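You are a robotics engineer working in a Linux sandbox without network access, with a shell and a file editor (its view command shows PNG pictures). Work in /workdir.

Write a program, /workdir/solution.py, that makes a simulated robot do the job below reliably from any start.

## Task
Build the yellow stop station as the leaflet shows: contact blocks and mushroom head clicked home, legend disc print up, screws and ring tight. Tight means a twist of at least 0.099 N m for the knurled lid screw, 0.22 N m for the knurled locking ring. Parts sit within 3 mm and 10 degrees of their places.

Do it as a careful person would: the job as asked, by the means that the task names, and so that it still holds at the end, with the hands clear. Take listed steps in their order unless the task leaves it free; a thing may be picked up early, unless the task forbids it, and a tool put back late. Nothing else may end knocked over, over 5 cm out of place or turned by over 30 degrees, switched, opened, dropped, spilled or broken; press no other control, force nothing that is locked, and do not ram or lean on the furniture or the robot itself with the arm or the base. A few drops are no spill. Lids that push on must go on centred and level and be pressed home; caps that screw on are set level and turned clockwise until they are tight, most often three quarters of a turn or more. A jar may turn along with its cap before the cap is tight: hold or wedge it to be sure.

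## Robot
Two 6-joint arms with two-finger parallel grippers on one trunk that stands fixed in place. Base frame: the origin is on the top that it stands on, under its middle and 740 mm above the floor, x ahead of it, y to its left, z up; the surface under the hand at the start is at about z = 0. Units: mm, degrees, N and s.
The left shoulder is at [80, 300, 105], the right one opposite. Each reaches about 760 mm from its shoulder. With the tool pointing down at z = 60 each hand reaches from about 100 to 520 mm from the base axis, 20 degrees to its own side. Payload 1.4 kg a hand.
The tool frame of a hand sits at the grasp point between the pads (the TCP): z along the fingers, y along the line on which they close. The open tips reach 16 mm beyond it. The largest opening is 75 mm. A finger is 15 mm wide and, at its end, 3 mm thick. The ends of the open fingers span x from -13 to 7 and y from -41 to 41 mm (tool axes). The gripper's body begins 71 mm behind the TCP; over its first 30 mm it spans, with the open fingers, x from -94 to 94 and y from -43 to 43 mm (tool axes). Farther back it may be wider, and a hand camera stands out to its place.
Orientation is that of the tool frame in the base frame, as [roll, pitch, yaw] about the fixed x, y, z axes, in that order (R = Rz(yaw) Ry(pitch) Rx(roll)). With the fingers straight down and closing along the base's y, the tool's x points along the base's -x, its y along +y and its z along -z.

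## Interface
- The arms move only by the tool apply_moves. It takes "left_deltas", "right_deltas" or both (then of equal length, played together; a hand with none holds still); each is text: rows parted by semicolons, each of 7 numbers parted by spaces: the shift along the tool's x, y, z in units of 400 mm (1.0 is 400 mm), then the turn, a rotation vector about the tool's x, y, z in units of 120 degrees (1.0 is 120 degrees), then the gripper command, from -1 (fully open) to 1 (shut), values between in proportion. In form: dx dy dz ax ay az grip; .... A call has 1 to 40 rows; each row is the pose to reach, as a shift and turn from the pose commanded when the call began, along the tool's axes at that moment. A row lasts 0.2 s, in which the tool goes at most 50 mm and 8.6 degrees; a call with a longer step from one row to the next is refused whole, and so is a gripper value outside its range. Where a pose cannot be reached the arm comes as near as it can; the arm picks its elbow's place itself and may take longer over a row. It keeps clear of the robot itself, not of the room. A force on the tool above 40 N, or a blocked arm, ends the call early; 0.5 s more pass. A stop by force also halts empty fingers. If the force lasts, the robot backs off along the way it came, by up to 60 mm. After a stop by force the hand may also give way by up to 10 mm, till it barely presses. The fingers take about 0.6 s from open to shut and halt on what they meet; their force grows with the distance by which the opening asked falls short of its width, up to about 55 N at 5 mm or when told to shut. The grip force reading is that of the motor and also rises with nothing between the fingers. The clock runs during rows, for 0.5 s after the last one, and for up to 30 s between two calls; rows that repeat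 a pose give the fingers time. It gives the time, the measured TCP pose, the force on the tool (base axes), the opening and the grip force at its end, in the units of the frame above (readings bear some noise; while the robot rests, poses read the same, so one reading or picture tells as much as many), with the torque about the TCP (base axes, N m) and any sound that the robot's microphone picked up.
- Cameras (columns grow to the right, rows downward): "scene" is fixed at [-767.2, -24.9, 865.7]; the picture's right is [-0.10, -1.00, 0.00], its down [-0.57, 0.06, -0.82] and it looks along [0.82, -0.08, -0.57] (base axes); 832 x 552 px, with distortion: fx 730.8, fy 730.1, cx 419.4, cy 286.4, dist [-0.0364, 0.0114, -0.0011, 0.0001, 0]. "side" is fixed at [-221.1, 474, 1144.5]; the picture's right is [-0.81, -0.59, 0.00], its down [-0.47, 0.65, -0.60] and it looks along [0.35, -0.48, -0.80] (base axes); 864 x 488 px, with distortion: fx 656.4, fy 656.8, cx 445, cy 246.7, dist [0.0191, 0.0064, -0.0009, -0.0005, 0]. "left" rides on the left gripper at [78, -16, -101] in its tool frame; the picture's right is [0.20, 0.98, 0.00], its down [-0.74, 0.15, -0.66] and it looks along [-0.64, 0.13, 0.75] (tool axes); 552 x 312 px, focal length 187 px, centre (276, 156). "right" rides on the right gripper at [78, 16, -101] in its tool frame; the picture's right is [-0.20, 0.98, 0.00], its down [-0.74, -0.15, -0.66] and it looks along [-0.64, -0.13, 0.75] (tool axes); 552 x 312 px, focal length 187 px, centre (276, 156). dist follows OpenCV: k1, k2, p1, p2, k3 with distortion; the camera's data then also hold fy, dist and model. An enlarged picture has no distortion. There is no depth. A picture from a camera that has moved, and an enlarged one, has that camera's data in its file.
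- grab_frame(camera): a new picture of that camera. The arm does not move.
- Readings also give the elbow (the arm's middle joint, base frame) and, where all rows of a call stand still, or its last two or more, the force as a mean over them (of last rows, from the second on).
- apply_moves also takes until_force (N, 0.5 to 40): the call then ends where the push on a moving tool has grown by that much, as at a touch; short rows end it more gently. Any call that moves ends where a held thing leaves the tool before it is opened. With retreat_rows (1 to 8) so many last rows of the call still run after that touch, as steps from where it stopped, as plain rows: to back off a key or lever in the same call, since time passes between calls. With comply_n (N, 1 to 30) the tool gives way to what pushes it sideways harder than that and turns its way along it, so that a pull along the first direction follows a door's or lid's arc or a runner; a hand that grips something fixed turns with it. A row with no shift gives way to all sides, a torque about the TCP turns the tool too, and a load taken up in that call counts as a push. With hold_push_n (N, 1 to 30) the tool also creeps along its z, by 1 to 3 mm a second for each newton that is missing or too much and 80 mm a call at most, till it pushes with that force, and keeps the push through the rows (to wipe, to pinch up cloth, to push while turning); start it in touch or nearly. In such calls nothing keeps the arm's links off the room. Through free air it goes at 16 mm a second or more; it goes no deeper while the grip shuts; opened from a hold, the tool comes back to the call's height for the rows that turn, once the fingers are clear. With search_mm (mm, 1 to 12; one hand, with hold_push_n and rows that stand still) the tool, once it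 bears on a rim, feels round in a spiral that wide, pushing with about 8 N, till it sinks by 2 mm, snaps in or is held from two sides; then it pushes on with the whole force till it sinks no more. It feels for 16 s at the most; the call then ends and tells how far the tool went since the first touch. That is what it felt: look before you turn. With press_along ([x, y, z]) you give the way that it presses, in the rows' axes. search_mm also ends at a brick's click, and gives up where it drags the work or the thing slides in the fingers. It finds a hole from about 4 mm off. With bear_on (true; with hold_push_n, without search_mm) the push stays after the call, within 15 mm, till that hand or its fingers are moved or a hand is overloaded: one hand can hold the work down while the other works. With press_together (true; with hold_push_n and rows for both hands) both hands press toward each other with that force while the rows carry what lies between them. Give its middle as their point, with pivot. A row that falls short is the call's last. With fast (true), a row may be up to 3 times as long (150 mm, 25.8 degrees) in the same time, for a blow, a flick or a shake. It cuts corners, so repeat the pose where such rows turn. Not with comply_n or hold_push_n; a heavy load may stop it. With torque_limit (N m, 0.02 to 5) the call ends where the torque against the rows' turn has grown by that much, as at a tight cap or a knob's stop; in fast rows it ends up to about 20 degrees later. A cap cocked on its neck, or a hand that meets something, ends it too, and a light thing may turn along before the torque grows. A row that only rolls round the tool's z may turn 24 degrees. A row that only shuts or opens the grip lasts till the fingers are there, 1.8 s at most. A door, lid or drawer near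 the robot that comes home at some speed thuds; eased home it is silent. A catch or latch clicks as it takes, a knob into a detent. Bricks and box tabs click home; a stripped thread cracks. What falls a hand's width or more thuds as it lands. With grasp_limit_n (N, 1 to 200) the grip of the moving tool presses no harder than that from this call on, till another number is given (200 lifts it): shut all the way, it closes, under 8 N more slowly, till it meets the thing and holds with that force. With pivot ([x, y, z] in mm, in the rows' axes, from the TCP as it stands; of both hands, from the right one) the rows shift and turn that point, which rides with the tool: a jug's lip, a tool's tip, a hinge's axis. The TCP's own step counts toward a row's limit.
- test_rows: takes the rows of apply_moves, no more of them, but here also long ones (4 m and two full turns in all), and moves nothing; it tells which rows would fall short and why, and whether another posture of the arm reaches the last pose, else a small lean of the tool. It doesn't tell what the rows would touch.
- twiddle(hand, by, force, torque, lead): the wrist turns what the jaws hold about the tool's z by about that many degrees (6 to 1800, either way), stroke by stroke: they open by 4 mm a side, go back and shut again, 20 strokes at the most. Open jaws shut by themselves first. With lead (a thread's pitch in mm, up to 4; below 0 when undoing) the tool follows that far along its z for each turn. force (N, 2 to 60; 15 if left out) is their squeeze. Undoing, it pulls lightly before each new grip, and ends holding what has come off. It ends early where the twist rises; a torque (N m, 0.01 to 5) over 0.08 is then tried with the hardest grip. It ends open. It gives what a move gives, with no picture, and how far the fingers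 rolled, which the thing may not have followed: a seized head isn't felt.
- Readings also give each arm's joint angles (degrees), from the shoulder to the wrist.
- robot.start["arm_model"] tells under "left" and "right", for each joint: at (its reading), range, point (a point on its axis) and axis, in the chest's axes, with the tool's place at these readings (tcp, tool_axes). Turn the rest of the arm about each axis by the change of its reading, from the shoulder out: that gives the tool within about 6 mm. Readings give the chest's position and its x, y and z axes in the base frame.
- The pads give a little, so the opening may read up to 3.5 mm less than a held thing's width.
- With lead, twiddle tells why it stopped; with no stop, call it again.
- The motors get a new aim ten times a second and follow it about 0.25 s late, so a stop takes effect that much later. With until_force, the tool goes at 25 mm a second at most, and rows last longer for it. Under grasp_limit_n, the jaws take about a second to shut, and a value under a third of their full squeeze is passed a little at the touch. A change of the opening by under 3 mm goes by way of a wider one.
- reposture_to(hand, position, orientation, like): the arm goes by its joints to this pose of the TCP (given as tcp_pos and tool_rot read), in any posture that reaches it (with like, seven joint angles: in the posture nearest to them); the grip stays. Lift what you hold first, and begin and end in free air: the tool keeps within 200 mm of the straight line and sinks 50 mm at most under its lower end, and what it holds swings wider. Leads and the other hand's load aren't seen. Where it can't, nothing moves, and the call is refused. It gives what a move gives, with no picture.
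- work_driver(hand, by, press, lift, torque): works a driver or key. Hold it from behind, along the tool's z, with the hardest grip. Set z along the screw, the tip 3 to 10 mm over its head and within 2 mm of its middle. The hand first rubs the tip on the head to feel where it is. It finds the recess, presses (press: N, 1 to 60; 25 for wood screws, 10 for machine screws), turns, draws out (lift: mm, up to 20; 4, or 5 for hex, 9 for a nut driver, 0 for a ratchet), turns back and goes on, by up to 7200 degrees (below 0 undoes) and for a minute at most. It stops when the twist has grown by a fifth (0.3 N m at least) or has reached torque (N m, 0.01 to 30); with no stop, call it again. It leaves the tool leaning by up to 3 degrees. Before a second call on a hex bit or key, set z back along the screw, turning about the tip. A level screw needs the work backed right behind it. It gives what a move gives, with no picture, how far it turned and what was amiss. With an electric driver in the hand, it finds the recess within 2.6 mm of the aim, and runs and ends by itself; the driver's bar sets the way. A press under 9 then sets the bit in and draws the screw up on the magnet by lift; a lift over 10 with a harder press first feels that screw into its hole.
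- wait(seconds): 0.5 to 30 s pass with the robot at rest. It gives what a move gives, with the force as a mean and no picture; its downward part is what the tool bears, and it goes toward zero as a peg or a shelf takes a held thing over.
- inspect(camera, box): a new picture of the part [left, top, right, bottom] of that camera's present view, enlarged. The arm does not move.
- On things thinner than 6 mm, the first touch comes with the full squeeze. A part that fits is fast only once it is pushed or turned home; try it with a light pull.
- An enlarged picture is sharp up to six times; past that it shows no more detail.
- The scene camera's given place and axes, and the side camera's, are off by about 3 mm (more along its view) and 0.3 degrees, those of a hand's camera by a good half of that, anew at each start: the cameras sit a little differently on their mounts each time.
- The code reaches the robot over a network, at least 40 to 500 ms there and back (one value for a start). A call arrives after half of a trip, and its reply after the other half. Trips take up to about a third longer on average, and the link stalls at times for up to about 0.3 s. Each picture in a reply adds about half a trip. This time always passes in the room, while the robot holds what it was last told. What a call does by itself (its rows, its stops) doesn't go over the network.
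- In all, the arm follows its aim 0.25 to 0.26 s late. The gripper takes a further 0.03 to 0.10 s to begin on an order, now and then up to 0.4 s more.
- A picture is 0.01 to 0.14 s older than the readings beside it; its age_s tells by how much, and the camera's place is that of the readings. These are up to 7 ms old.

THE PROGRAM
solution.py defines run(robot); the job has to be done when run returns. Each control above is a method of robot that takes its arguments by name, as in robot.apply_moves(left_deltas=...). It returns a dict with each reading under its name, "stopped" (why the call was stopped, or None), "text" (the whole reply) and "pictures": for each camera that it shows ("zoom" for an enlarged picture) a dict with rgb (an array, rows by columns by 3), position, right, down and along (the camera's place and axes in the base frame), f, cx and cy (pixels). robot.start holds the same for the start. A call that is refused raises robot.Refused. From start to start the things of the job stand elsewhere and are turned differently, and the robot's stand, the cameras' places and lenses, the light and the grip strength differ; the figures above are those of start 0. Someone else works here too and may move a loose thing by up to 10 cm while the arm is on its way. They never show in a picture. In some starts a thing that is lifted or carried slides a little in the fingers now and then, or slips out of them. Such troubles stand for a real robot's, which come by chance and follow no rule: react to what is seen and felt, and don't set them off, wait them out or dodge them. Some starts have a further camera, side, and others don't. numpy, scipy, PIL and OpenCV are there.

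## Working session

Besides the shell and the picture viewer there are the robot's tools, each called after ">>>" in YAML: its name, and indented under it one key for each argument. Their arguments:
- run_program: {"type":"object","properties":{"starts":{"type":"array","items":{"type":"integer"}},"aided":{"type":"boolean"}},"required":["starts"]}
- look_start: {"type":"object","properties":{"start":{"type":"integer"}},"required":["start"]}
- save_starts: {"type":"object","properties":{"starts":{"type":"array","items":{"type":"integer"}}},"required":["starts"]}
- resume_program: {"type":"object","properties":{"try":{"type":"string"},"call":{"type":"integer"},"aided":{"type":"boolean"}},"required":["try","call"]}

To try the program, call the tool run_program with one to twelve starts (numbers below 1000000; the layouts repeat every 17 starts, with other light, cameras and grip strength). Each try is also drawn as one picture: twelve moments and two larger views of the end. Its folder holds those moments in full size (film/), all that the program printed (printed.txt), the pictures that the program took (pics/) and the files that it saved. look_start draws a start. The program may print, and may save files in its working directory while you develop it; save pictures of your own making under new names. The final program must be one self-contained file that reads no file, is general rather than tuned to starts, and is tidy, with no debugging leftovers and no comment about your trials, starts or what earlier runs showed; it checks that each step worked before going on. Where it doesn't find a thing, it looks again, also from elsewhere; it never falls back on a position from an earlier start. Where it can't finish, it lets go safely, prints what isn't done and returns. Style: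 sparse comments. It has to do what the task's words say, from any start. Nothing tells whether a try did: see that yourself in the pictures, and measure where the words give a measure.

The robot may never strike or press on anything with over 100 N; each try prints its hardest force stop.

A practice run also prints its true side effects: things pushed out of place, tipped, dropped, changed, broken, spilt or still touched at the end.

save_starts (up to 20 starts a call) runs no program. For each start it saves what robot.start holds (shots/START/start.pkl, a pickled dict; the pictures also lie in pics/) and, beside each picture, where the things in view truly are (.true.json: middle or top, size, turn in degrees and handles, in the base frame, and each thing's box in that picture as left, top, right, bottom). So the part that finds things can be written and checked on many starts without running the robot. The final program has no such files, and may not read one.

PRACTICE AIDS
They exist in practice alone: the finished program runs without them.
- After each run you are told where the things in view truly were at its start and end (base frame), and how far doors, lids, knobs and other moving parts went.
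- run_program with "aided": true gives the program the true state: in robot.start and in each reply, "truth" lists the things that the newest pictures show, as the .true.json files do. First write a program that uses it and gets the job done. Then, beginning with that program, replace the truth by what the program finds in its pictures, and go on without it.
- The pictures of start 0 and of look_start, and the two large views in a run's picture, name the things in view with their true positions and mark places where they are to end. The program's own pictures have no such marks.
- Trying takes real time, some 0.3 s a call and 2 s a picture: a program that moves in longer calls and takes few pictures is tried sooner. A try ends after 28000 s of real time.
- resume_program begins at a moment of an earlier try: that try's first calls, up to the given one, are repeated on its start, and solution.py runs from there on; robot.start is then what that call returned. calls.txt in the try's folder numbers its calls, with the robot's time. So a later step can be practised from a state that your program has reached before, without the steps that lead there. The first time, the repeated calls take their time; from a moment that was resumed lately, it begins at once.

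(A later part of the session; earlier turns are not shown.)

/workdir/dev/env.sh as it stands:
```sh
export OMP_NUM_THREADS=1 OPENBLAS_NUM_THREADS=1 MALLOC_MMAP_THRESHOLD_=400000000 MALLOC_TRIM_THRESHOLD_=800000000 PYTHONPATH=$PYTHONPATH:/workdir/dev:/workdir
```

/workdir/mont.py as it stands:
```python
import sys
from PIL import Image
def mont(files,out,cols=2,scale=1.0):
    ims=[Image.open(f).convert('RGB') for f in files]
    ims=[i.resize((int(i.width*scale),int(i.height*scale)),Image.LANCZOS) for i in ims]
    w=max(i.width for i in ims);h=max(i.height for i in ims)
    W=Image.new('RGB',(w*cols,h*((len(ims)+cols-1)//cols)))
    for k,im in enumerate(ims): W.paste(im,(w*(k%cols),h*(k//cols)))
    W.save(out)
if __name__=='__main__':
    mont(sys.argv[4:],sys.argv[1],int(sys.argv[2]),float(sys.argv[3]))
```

```bash
cd /workdir; cat src/e_arm.py src/z_debug.py dev/x1.py
```

```text
# ---------------------------------------------------------------------------------------------- the arms

SLACK = np.array([0.33, 0.5, 0.62, 0.47, 0.48, 0.42])  # how far friction lets each joint lag its command
DRIFT = np.diag(np.square([0.5, 0.5, 0.5, 0.15, 0.15, 0.15]))  # what the arm's model leaves unexplained
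PLAY = np.square([[0.12]])


def eased(length):
    """Shares of a way, one a row, that start and end gently and never step more than 1 / length."""
    rows = int(np.ceil(length + 1.5 * np.sqrt(min(length, 4)) + 0.2))
    speed = np.minimum(np.minimum(np.arange(1, rows + 1), np.arange(rows, 0, -1)), 3.0)
    return np.cumsum(speed) / speed.sum()


class Arm(Camera):
    """An arm with its hand camera. Poses are true ones; joint angles are those that the motors read."""

    def __init__(self, world, side):
        super().__init__(world, side, (1.7, 1.7, 5, 0.2, 0.2, 0.2))
        self.offsets, self.stand = self.belief.add([1.5, 1.2, 1.5, 2.5, 2.5, 3.5]), self.belief.add([10, 8, 7])
        self.sag, self.play, self.drift = self.belief.add([0.2]), self.belief.add([0.12]), self.belief.add(np.zeros(6))
        self.belief.fade(self.drift, 0, DRIFT)
        self.joints, self.grip = None, -1.0
        self.read(world.robot.start)
        self.command = forward(side, self.joints)
        self.bracket = inv(self.command) @ self.given

    def read(self, reply):
        self.reply = reply
        axes = Rotation.from_euler("xyz", reply[self.name + "_tool_rot"], degrees=True).as_matrix()
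        joints = inverse(self.name, frame(axes, reply[self.name + "_tcp_pos"]))
        if self.joints is not None:
            self.belief.fade(self.drift, np.exp(-abs(joints - self.joints).sum() / 60 - 0.02), DRIFT)
            self.belief.fade(self.play, 0.3, PLAY)
        self.joints, self.gap = joints, reply[self.name + "_finger_gap"]

    def errors(self, q):
        x = self.belief.mean
        return x[self.offsets] + x[self.play] * np.eye(6)[0] + x[self.sag] * self.lever(q)

    @staticmethod
    def lever(q):
        return np.sin(np.radians(q[..., 1:2])) * 2 * np.eye(6)[1]

    def pose_at(self, q):
        x = self.belief.mean
        return shift(*x[self.stand]) @ forward(self.name, q + self.errors(q)) @ twist(x[self.drift])

    def joints_for(self, pose):
        x = self.belief.mean
        q = inverse(self.name, shift(*-x[self.stand]) @ pose @ inv(twist(x[self.drift])))
        return q - self.errors(q)

    @property
    def pose(self):
        return self.pose_at(self.joints)

    @property
    def eye(self):
        return self.pose @ self.bracket @ twist(self.belief.mean[self.mount])

    def terms(self, pose, hand=None):
        if hand is self:
            return super().terms(pose)
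        J = -jacobian(self.name, self.joints + self.errors(self.joints),
                      shift(*-self.belief.mean[self.stand]) @ pose)
        return super().terms(pose) + [
            (self.offsets, J), (self.play, J[:, :1]), (self.sag, J @ self.lever(self.joints)[:, None]),
            (self.stand, -np.eye(6, 3) @ pose[:3, :3].T), (self.drift, -adjoint(inv(pose) @ self.pose))]

    def shoot(self, low, high, most=6.0):
        view = super().shoot(low, high, most)
        self.joints = inverse(self.name, self.given @ inv(self.bracket))
        return view

    def around(self, thing):
        return super().around(thing) + [(finger_model(self.gap), inv(self.eye) @ self.pose)]

    def find_fingers(self):
        """Measures how the camera sits on the hand."""
        model, terms = finger_model(self.gap), self.terms(self.pose, self)
        view = self.shoot_at(move(self.pose, [(6, s * self.gap / 2, z) for s in (1, -1) for z in (12, -25)]), 12)
        fit = Fit(view, model, inv(self.eye) @ self.pose, self.belief.predict(terms))
        debug_fit(self, view, None, fit, fit.support > 0.7)  #dbg
        if fit.support > 0.7:
            self.belief.update(terms, fit)
        return fit.support > 0.7

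    def send(self, path, **options):
        """Commands joint angles, one set a row. Tells whether all rows were played."""
        for k in range(0, len(path), 40):
            poses = forward(self.name, np.array(path[k:k + 40]))
            rows = [np.r_[untwist(inv(self.command) @ M) / np.repeat([400, 120], 3), self.grip] for M in poses]
            text = ";".join(" ".join(f"{v:.6f}" for v in row) for row in rows)
            self.read(self.world.robot.apply_moves(**{self.name + "_deltas": text}, **options))
            self.command = poses[-1]
            if self.reply["stopped"] or "out of reach" in self.reply["text"]:
                debug_stop(self)  #dbg
                self.command = forward(self.name, self.joints)
                return False
        return True

    @property
    def commanded(self):
        return inverse(self.name, self.command)

    def rows_along(self, path, speed=1.0):
        """Rows along densely spaced joint angles, each joint commanded ahead by its friction."""
        poses = forward(self.name, path)
        steps = np.maximum(norm(np.diff(poses[:, :3, 3], axis=0), axis=1) / 38,
                           norm(np.diff(poses[:, :3, :3], axis=0), axis=(1, 2)) / 0.15)
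        way = np.r_[0, np.cumsum(np.maximum(steps, abs(np.diff(path, axis=0)).max(1) / 9) / speed + 1e-9)]
        rows = np.stack([np.interp(eased(way[-1]) * way[-1], way, angles) for angles in path.T], 1)
        return rows + SLACK * np.tanh(np.diff(rows, axis=0, prepend=path[:1]) / 0.05)

    def line(self, start, end):
        path = self.joints_for(np.array([blend(start, end, share) for share in np.linspace(0, 1, 12)]))
        if np.isnan(path).any():
            raise Trouble("a pose is out of reach")
        return np.clip(path, LOWEST + 0.8, HIGHEST - 0.8)

    def glide(self, *poses, speed=0.4, **options):
        """Moves the tool along straight lines through the poses."""
        rows = [self.rows_along(self.line(a, b), speed) for a, b in zip((self.pose,) + poses, poses)]
        return self.send(np.concatenate(rows), **options)

    def settle(self, pose, rows=12):
        """Rocks the joints about a nearby pose, less and less, so that friction leaves them in its middle."""
        goal = np.clip(self.joints_for(pose), LOWEST + 1, HIGHEST - 1)
        swing = np.linspace(1.7, 0.7, rows) * (-1)**np.arange(rows)
        if self.send(goal + np.r_[swing, 0][:, None] * SLACK * [1, 1, -1, 1, 1, 1]):
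            self.command = forward(self.name, goal + 0.5 * (self.joints - goal))

    def open(self, gap):
        self.grip = float(np.clip(1 - gap / 37.5, -1, 1))
        self.send([self.commanded])
import pickle, time, os
from PIL import Image
np.set_printoptions(precision=2, suppress=True, linewidth=220)
DBG = dict(n=0, log=None, save=True)
def log(*a):
    if DBG['log'] is None: DBG['log'] = open('log.txt', 'w', buffering=1)
    print(*a, file=DBG['log'])
def overlay(view, fit):
    im = (255 * (view.rgb / 255.)**0.7).astype(np.uint8); o = fit.outline
    if len(o.points):
        ok = (o.strength * np.exp(-0.5 * (o.misses(fit.pose) / 1.5)**4)).max(1) if hasattr(o, 'found') else np.zeros(len(o.points))
        for (x, y), s in zip(np.round(o.pixels(fit.pose)).astype(int), ok):
            if 0 <= y < im.shape[0] and 0 <= x < im.shape[1]: im[y, x] = (0, 255, 0) if s > 0.4 else (255, 0, 255)
    return im
def debug_fit(cam, view, thing, fit, good):
    DBG['n'] += 1; name = thing.kind.name if thing else 'fingers'
    log('  fit%03d' % DBG['n'], cam.name, name + ('(held)' if thing and thing.hand else ''), 'ok' if good else 'BAD', 's=%.2f z=%.1f len=%d' % (fit.support, fit.surprise, fit.length), untwist(inv(fit.guess) @ fit.pose))
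    if DBG['save']:
        os.makedirs('fits', exist_ok=True); im = overlay(view, fit)
        cv2.putText(im, '%d %s %.2f' % (DBG['n'], name, fit.support), (3, 14), 0, 0.5, (255, 0, 0), 1)
        Image.fromarray(im).save('fits/%03d.jpg' % DBG['n'], quality=92, subsampling=0)
def debug_stop(arm):
    log('  STOP', arm.name, arm.reply['clock'], arm.reply['stopped'], [l for l in arm.reply['text'].split('\n') if 'reach' in l], arm.reply[arm.name + '_contact_force'])
def sounds(r):
    return [l for l in r['text'].split('\n') if not l.startswith(('left', 'right', 'clock', 'chest'))]
class K:
    def __init__(s,name,solids): s.name=name;s.model=Model(solids);s.boxes=[]
class W:
    def __init__(s,robot): s.robot=robot;s.belief=Belief();s.things=[]
    def known(s): return s.things
def run(robot):
    w=W(robot);a=Arm(w,'right');t=[t for t in robot.start['truth'] if 'base' in t['name']][0]
    B=shift(*t['centre'][:2])@turn('z',t['yaw']);base=Thing(w.belief,K('base',base_solids()));base.put(B,spread(B,1,.2,.1,.5));w.things=[base]
    a.find_fingers();a.open(40);a.find_fingers();log('mount',w.belief.mean[a.mount])
    def go(M):
        q=a.joints_for(M);a.send(a.rows_along(np.linspace(a.joints,q,30)))
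    c=B[:3,3];az=np.degrees(np.arctan2(c[1]+300,c[0]-60))
    D=lambda p,yaw,lean:shift(*p)@turn('z',az+yaw)@turn('y',180-lean)
    go(a.pose@shift(z=-20)@turn('y',-15))
    for yaw,lean,z in ((0,20,140),(60,15,110),(-60,15,110),(0,35,100),(30,10,85)):
        M=D(c+[0,0,z],yaw,lean);go(M);a.look(base,border=25)
    log('off',w.belief.mean[a.offsets],w.belief.mean[a.stand],w.belief.mean[a.mount])
    for k in range(14):
        a.settle(M);e=untwist(inv(M)@a.pose);lag=(a.commanded-a.joints)[0];p0=w.belief.mean[a.play].copy()
        a.look(base);log('settle',e,untwist(inv(M)@a.pose),'lag %.2f play %.2f'%(lag,w.belief.mean[a.play][0]))
    # touch the plate with shut fingers
    a.open(0);P=move(B,[(55,0,8),(-55,0,8)]);p=P[np.argmin(norm(P-SHOULDER['right'],axis=1))];ya=(t['yaw']-az+90+90)%180-90
    data=[]
    for lean in (0,15):
        M=D(p+[0,0,60],ya,lean);go(M);a.look(base);M=D(p+[0,0,21],ya,lean);a.glide(M);a.settle(M);a.look(base)
        for dz in (2,4,6,8,10,13,16,20,25,32,40):
            a.send([a.joints_for(shift(z=-dz)@M)+SLACK*np.sign(a.joints_for(shift(z=-dz)@M)-a.joints_for(M))]*3)
            r=a.reply;F=np.array(r['right_mean force']);tq=np.array(r['right_ft_torque']);tool=forward('right',a.joints)
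            J=jacobian('right',a.joints,shift(*tool[:3,3]));tau=(J[:3].T@F/1000/np.radians(1)+J[3:].T@tq)
            log(lean,dz,(a.pose@shift())[:3,3]-p,'F',F,'lag',a.commanded-a.joints,'tau',tau)
            if dz in(13,40):
                a.look(base);log('   after look',a.pose[:3,3]-p)
        a.send([a.joints_for(M)]);a.glide(D(p+[0,0,60],ya,lean))
```

View /workdir/start0/pics/000_scene.png

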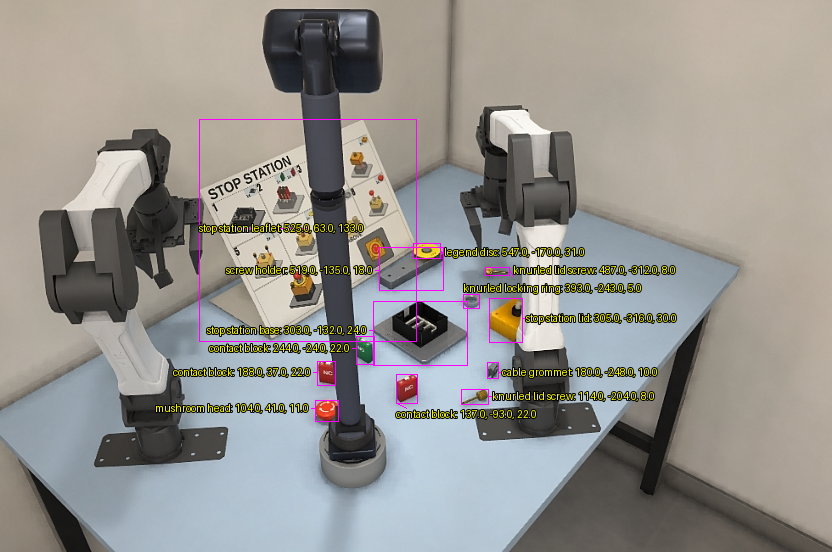

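View /workdir/start0/pics/000_side.png

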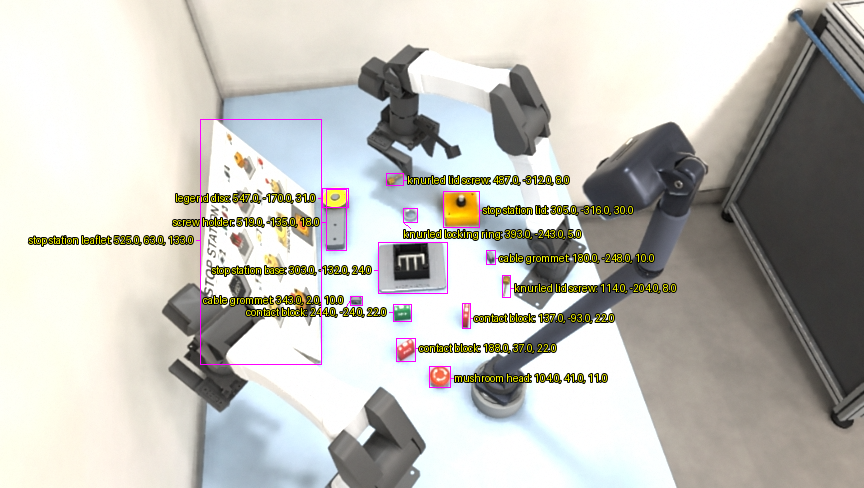

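```bash
cd /workdir; . dev/env.sh; cat show.py; cat dev/shapes.py | tail -25; python3 show.py | head -60; ls runs runs/005_start4 shots/0 shots/0/pics
```

```text
import json,glob,sys,pickle
for s in range(17):
    d=json.load(open(f'shots/{s}/pics/000_scene.true.json'))
    print('---',s)
    for t in d['things']:
        print('  ',t['name'],t['centre'],t['size'],t['yaw'],t['tilt'],t.get('box'),{k:v for k,v in t.items() if k not in('name','centre','size','yaw','tilt','box','foot_top_z')})
    for s in(1,-1):
        M=T(rot('y',90*s),(0,0,_bz))
        S+=[box(s*_g,s*_x,-_y,_y,0,_z,'rubber',crease=0.4),lathe([(_br,_x),(_br,_bx-1),(_br-1,_bx)],'rubber',n=16,M=M),lathe([(_hr,_bx-1),(_hr,_bx+.01)],'black',n=12,M=M)]
    return Model(S)
def screw(p):
    globals().update({'_'+k:v for k,v in p.items()})
    return Model([lathe([(_hr,0),(_hr,_h)],'brass'),lathe([(_sr,-_l),(_sr,0)],'brass',n=12)])
def ring(p):
    globals().update({'_'+k:v for k,v in p.items()})
    return Model([lathe([(_r,0),(_r,_h)],'alu',n=32),lathe([(_ri,_h-1),(_ri,_h+.01)],'unknown',n=32)])
def head(p):
    globals().update({'_'+k:v for k,v in p.items()})
    return Model([lathe([(_r,_z0),(_r,_z1),(_rt,_z)],'red',n=32),lathe([(_rs,0),(_rs,_z0)],'red')])
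def disc(p):
    globals().update({'_'+k:v for k,v in p.items()})
    return Model([lathe([(_r,0),(_r,_h)],'yellow',n=40),lathe([(_ri,_h-1),(_ri,_h+.01)],'grey',n=32,weight=0.5)])
def holder(p):
    globals().update({'_'+k:v for k,v in p.items()})
    return Model([prism(rect(-_x,_x,-_y,_y,_c),0,_z,'grey',crease=0.5)]+[lathe([(_hr,_z-1),(_hr,_z+.01)],'black',(x,0),12) for x in(_h1,_h2)]+[lathe([(28.5,30),(28.5,32)],'yellow',(45,0),weight=0)])
NAMES={'stop station base':'base','stop station lid':'lid','contact block':'block','cable grommet':'grommet','knurled lid screw':'screw','knurled locking ring':'ring','mushroom head':'head','legend disc':'disc','screw holder':'holder'}
def truepose(t):
    k=NAMES[t['name']];c=np.array(t['centre'],float)
    if k=='screw':
        R=rot('z',t['yaw'])@rot('x',90); return T(R,c+R@[0,0,10])
    return T(rot('z',t['yaw']),[c[0],c[1],t['foot_top_z'][0]])
--- 0
   stop station base [303.0, -132.0, 24.0] [140.0, 120.0, 48.0] -140.0 0 [373, 301, 467, 365] {}
   cable grommet [180.0, -248.0, 10.0] [15.0, 21.0, 20.0] 58.0 0 [487, 362, 498, 378] {}
   cable grommet [343.0, 2.0, 10.0] [15.0, 21.0, 20.0] 125.0 0 None {}
   stop station lid [305.0, -316.0, 30.0] [74.0, 72.0, 60.0] -141.0 0 [489, 298, 522, 342] {}
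   legend disc [547.0, -170.0, 31.0] [57.0, 57.0, 2.0] -50.0 0 [413, 243, 440, 258] {}
   contact block [188.0, 37.0, 22.0] [12.0, 34.0, 44.0] -18.0 0 [317, 361, 335, 385] {}
   contact block [244.0, -24.0, 22.0] [12.0, 34.0, 44.0] -46.0 0 [356, 336, 374, 364] {}
   contact block [137.0, -93.0, 22.0] [12.0, 34.0, 44.0] 30.0 0 [396, 374, 417, 403] {}
   knurled lid screw [114.0, -204.0, 8.0] [16.0, 16.0, 48.0] 25.0 90 [461, 389, 488, 404] {}
   knurled lid screw [487.0, -312.0, 8.0] [16.0, 16.0, 48.0] 166.0 90 [485, 267, 509, 275] {}
   knurled locking ring [393.0, -243.0, 5.0] [31.0, 31.0, 10.0] 101.0 0 [463, 294, 479, 308] {}
   mushroom head [104.0, 41.0, 11.0] [39.0, 39.0, 21.0] -49.0 0 [315, 400, 338, 421] {}
   screw holder [519.0, -135.0, 18.0] [160.0, 40.0, 35.0] -50.0 0 [379, 247, 443, 290] {}
   stop station leaflet [525.0, 63.0, 133.0] [420.0, 193.0, 265.0] -45.0 0 [199, 119, 416, 341] {}
--- 1
   stop station base [392.0, -185.0, 24.0] [140.0, 120.0, 48.0] -45.0 0 [407, 291, 511, 371] {}
   cable grommet [581.0, -196.0, 10.0] [15.0, 21.0, 20.0] 150.0 0 [421, 247, 434, 260] {}
   cable grommet [208.0, -38.0, 10.0] [15.0, 21.0, 20.0] 84.0 0 [402, 432, 414, 455] {}
   stop station lid [525.0, -410.0, 30.0] [74.0, 72.0, 60.0] -124.0 0 [526, 224, 575, 269] {}
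   legend disc [599.0, -309.0, 31.0] [57.0, 57.0, 2.0] -46.0 0 [467, 218, 493, 236] {}
   contact block [513.0, -127.0, 22.0] [12.0, 34.0, 44.0] -154.0 0 [391, 267, 412, 297] {}
   contact block [324.0, -86.0, 22.0] [12.0, 34.0, 44.0] -11.0 0 [402, 354, 427, 381] {}
   contact block [281.0, -386.0, 22.0] [12.0, 34.0, 44.0] -140.0 0 None {}
   knurled lid screw [442.0, -325.0, 8.0] [16.0, 16.0, 48.0] -145.0 90 [516, 280, 536, 301] {}
   knurled locking ring [234.0, -251.0, 5.0] [31.0, 31.0, 10.0] -129.0 0 [532, 381, 544, 397] {}
   mushroom head [138.0, -163.0, 11.0] [39.0, 39.0, 21.0] 139.0 0 None {}
   screw holder [568.0, -277.0, 18.0] [160.0, 40.0, 35.0] -46.0 0 [444, 223, 495, 282] {}
   stop station leaflet [546.0, 38.0, 133.0] [420.0, 193.0, 265.0] -45.0 0 [142, 92, 410, 409] {}
--- 2
   stop station base [330.0, -224.0, 24.0] [140.0, 120.0, 48.0] -124.0 0 [291, 316, 407, 403] {}
   cable grommet [426.0, -382.0, 10.0] [15.0, 21.0, 20.0] -119.0 0 [347, 263, 359, 280] {}
   cable grommet [281.0, -94.0, 10.0] [15.0, 21.0, 20.0] -173.0 0 [316, 420, 331, 442] {}
   stop station lid [202.0, -393.0, 30.0] [74.0, 72.0, 60.0] -73.0 0 [449, 286, 504, 341] {}
   legend disc [576.0, -313.0, 31.0] [57.0, 57.0, 2.0] -31.0 0 [237, 246, 272, 269] {}
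   contact block [217.0, -32.0, 22.0] [12.0, 34.0, 44.0] -173.0 0 [324, 463, 348, 504] {}
   contact block [113.0, -76.0, 22.0] [12.0, 34.0, 44.0] -55.0 0 [412, 479, 441, 507] {}
   contact block [183.0, -122.0, 22.0] [12.0, 34.0, 44.0] -115.0 0 [385, 423, 408, 463] {}
   knurled lid screw [240.0, -154.0, 8.0] [16.0, 16.0, 48.0] 156.0 90 [356, 405, 389, 427] {}
   knurled lid screw [453.0, -477.0, 8.0] [16.0, 16.0, 48.0] 23.0 90 [368, 225, 377, 246] {}
   knurled locking ring [617.0, -460.0, 5.0] [31.0, 31.0, 10.0] -3.0 0 [282, 207, 300, 223] {}
   mushroom head [157.0, -244.0, 11.0] [39.0, 39.0, 21.0] -30.0 0 [444, 378, 472, 403] {}
   stop station leaflet [471.0, 21.0, 133.0] [420.0, 193.0, 265.0] -41.0 0 [44, 200, 259, 576] {}
--- 3
   stop station base [380.0, -214.0, 24.0] [140.0, 120.0, 48.0] 47.0 0 [379, 267, 470, 330] {}
   cable grommet [440.0, -133.0, 10.0] [15.0, 21.0, 20.0] -3.0 0 [377, 273, 388, 283] {}
   cable grommet [239.0, -36.0, 10.0] [15.0, 21.0, 20.0] 127.0 0 [326, 346, 338, 361] {}
   stop station lid [459.0, -444.0, 30.0] [74.0, 72.0, 60.0] 30.0 0 [512, 240, 560, 284] {}
   legend disc [576.0, -224.0, 31.0] [57.0, 57.0, 2.0] -57.0 0 [409, 218, 436, 235] {}
   contact block [323.0, 17.0, 22.0] [12.0, 34.0, 44.0] -90.0 0 [299, 304, 308, 332] {}
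   contact block [230.0, -163.0, 22.0] [12.0, 34.0, 44.0] 19.0 0 [392, 337, 413, 361] {}
   contact block [291.0, -38.0, 22.0] [12.0, 34.0, 44.0] 157.0 0 [323, 317, 344, 340] {}
   knurled lid screw [443.0, -54.0, 8.0] [16.0, 16.0, 48.0] 10.0 90 [330, 274, 355, 282] {}
   knurled lid screw [303.0, -128.0, 8.0] [16.0, 16.0, 48.0] -99.0 90 [376, 317, 385, 338] {}
   knurled locking ring [608.0, -407.0, 5.0] [31.0, 31.0, 10.0] 108.0 0 None {}
   mushroom head [70.0, -77.0, 11.0] [39.0, 39.0, 21.0] -7.0 0 [344, 415, 368, 436] {}
   screw holder [551.0, -186.0, 18.0] [160.0, 40.0, 35.0] -57.0 0 [370, 223, 440, 264] {}
   stop station leaflet [563.0, 18.0, 133.0] [420.0, 193.0, 265.0] -46.0 0 [184, 90, 409, 311] {}
--- 4
   stop station base [367.0, -121.0, 24.0] [140.0, 120.0, 48.0] -129.0 0 [280, 265, 380, 342] {}
runs:
002_start1
003_start1
004_start14
004_start6
005_start15
005_start4
005_start9
006_start12
006_start3
006_start9
007_start12
007_start4
007_start9
008_start4
009_start12

runs/005_start4:
calls.txt
film
film.png
log.pkl
pics
printed.txt
solution.py

shots/0:
pics
start.pkl

shots/0/pics:
000_left.json
000_left.png
000_left.true.json
000_right.json
000_right.png
000_right.true.json
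000_scene.json
000_scene.png
000_scene.true.json
000_side.json
000_side.png
000_side.true.jsonTraceback (most recent call last):
  File "/workdir/show.py", line 6, in <module>
    print('  ',t['name'],t['centre'],t['size'],t['yaw'],t['tilt'],t.get('box'),{k:v for k,v in t.items() if k not in('name','centre','size','yaw','tilt','box','foot_top_z')})
    ~~~~~^^^^^^^^^^^^^^^^^^^^^^^^^^^^^^^^^^^^^^^^^^^^^^^^^^^^^^^^^^^^^^^^^^^^^^^^^^^^^^^^^^^^^^^^^^^^^^^^^^^^^^^^^^^^^^^^^^^^^^^^^^^^^^^^^^^^^^^^^^^^^^^^^^^^^^^^^^^^^^^^^^^^^
BrokenPipeError: [Errno 32] Broken pipe
```

```bash
cd /workdir; ls runs/002_start1/pics runs/003_start1/pics pics | head -60; ls /tmp/*.png /tmp/*.jpg 2>/dev/null | head -40
```

```text
pics:

runs/002_start1/pics:
000_left.json
000_left.png
000_right.json
000_right.png
000_scene.json
000_scene.png
000_side.json
000_side.png
001_zoom.json
001_zoom.png
002_zoom.json
002_zoom.png
003_zoom.json
003_zoom.png
004_zoom.json
004_zoom.png
005_zoom.json
005_zoom.png
006_zoom.json
006_zoom.png
007_zoom.json
007_zoom.png
008_zoom.json
008_zoom.png
009_zoom.json
009_zoom.png

runs/003_start1/pics:
000_left.json
000_left.png
000_right.json
000_right.png
000_scene.json
000_scene.png
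000_side.json
000_side.png
055_right.json
055_right.png
056_zoom.json
056_zoom.png
/tmp/a.png
/tmp/b.png
/tmp/base.png
/tmp/block.png
/tmp/disc.png
/tmp/grommet.png
/tmp/head.png
/tmp/holder.png
/tmp/lid.png
/tmp/m0.png
/tmp/m1.png
/tmp/ring.png
/tmp/screw.png
```

```bash
cd /workdir; . dev/env.sh; python3 mont.py /tmp/a.png 3 0.6 runs/002_start1/pics/00[1-9]_zoom.png
```

```text
(no output)
```

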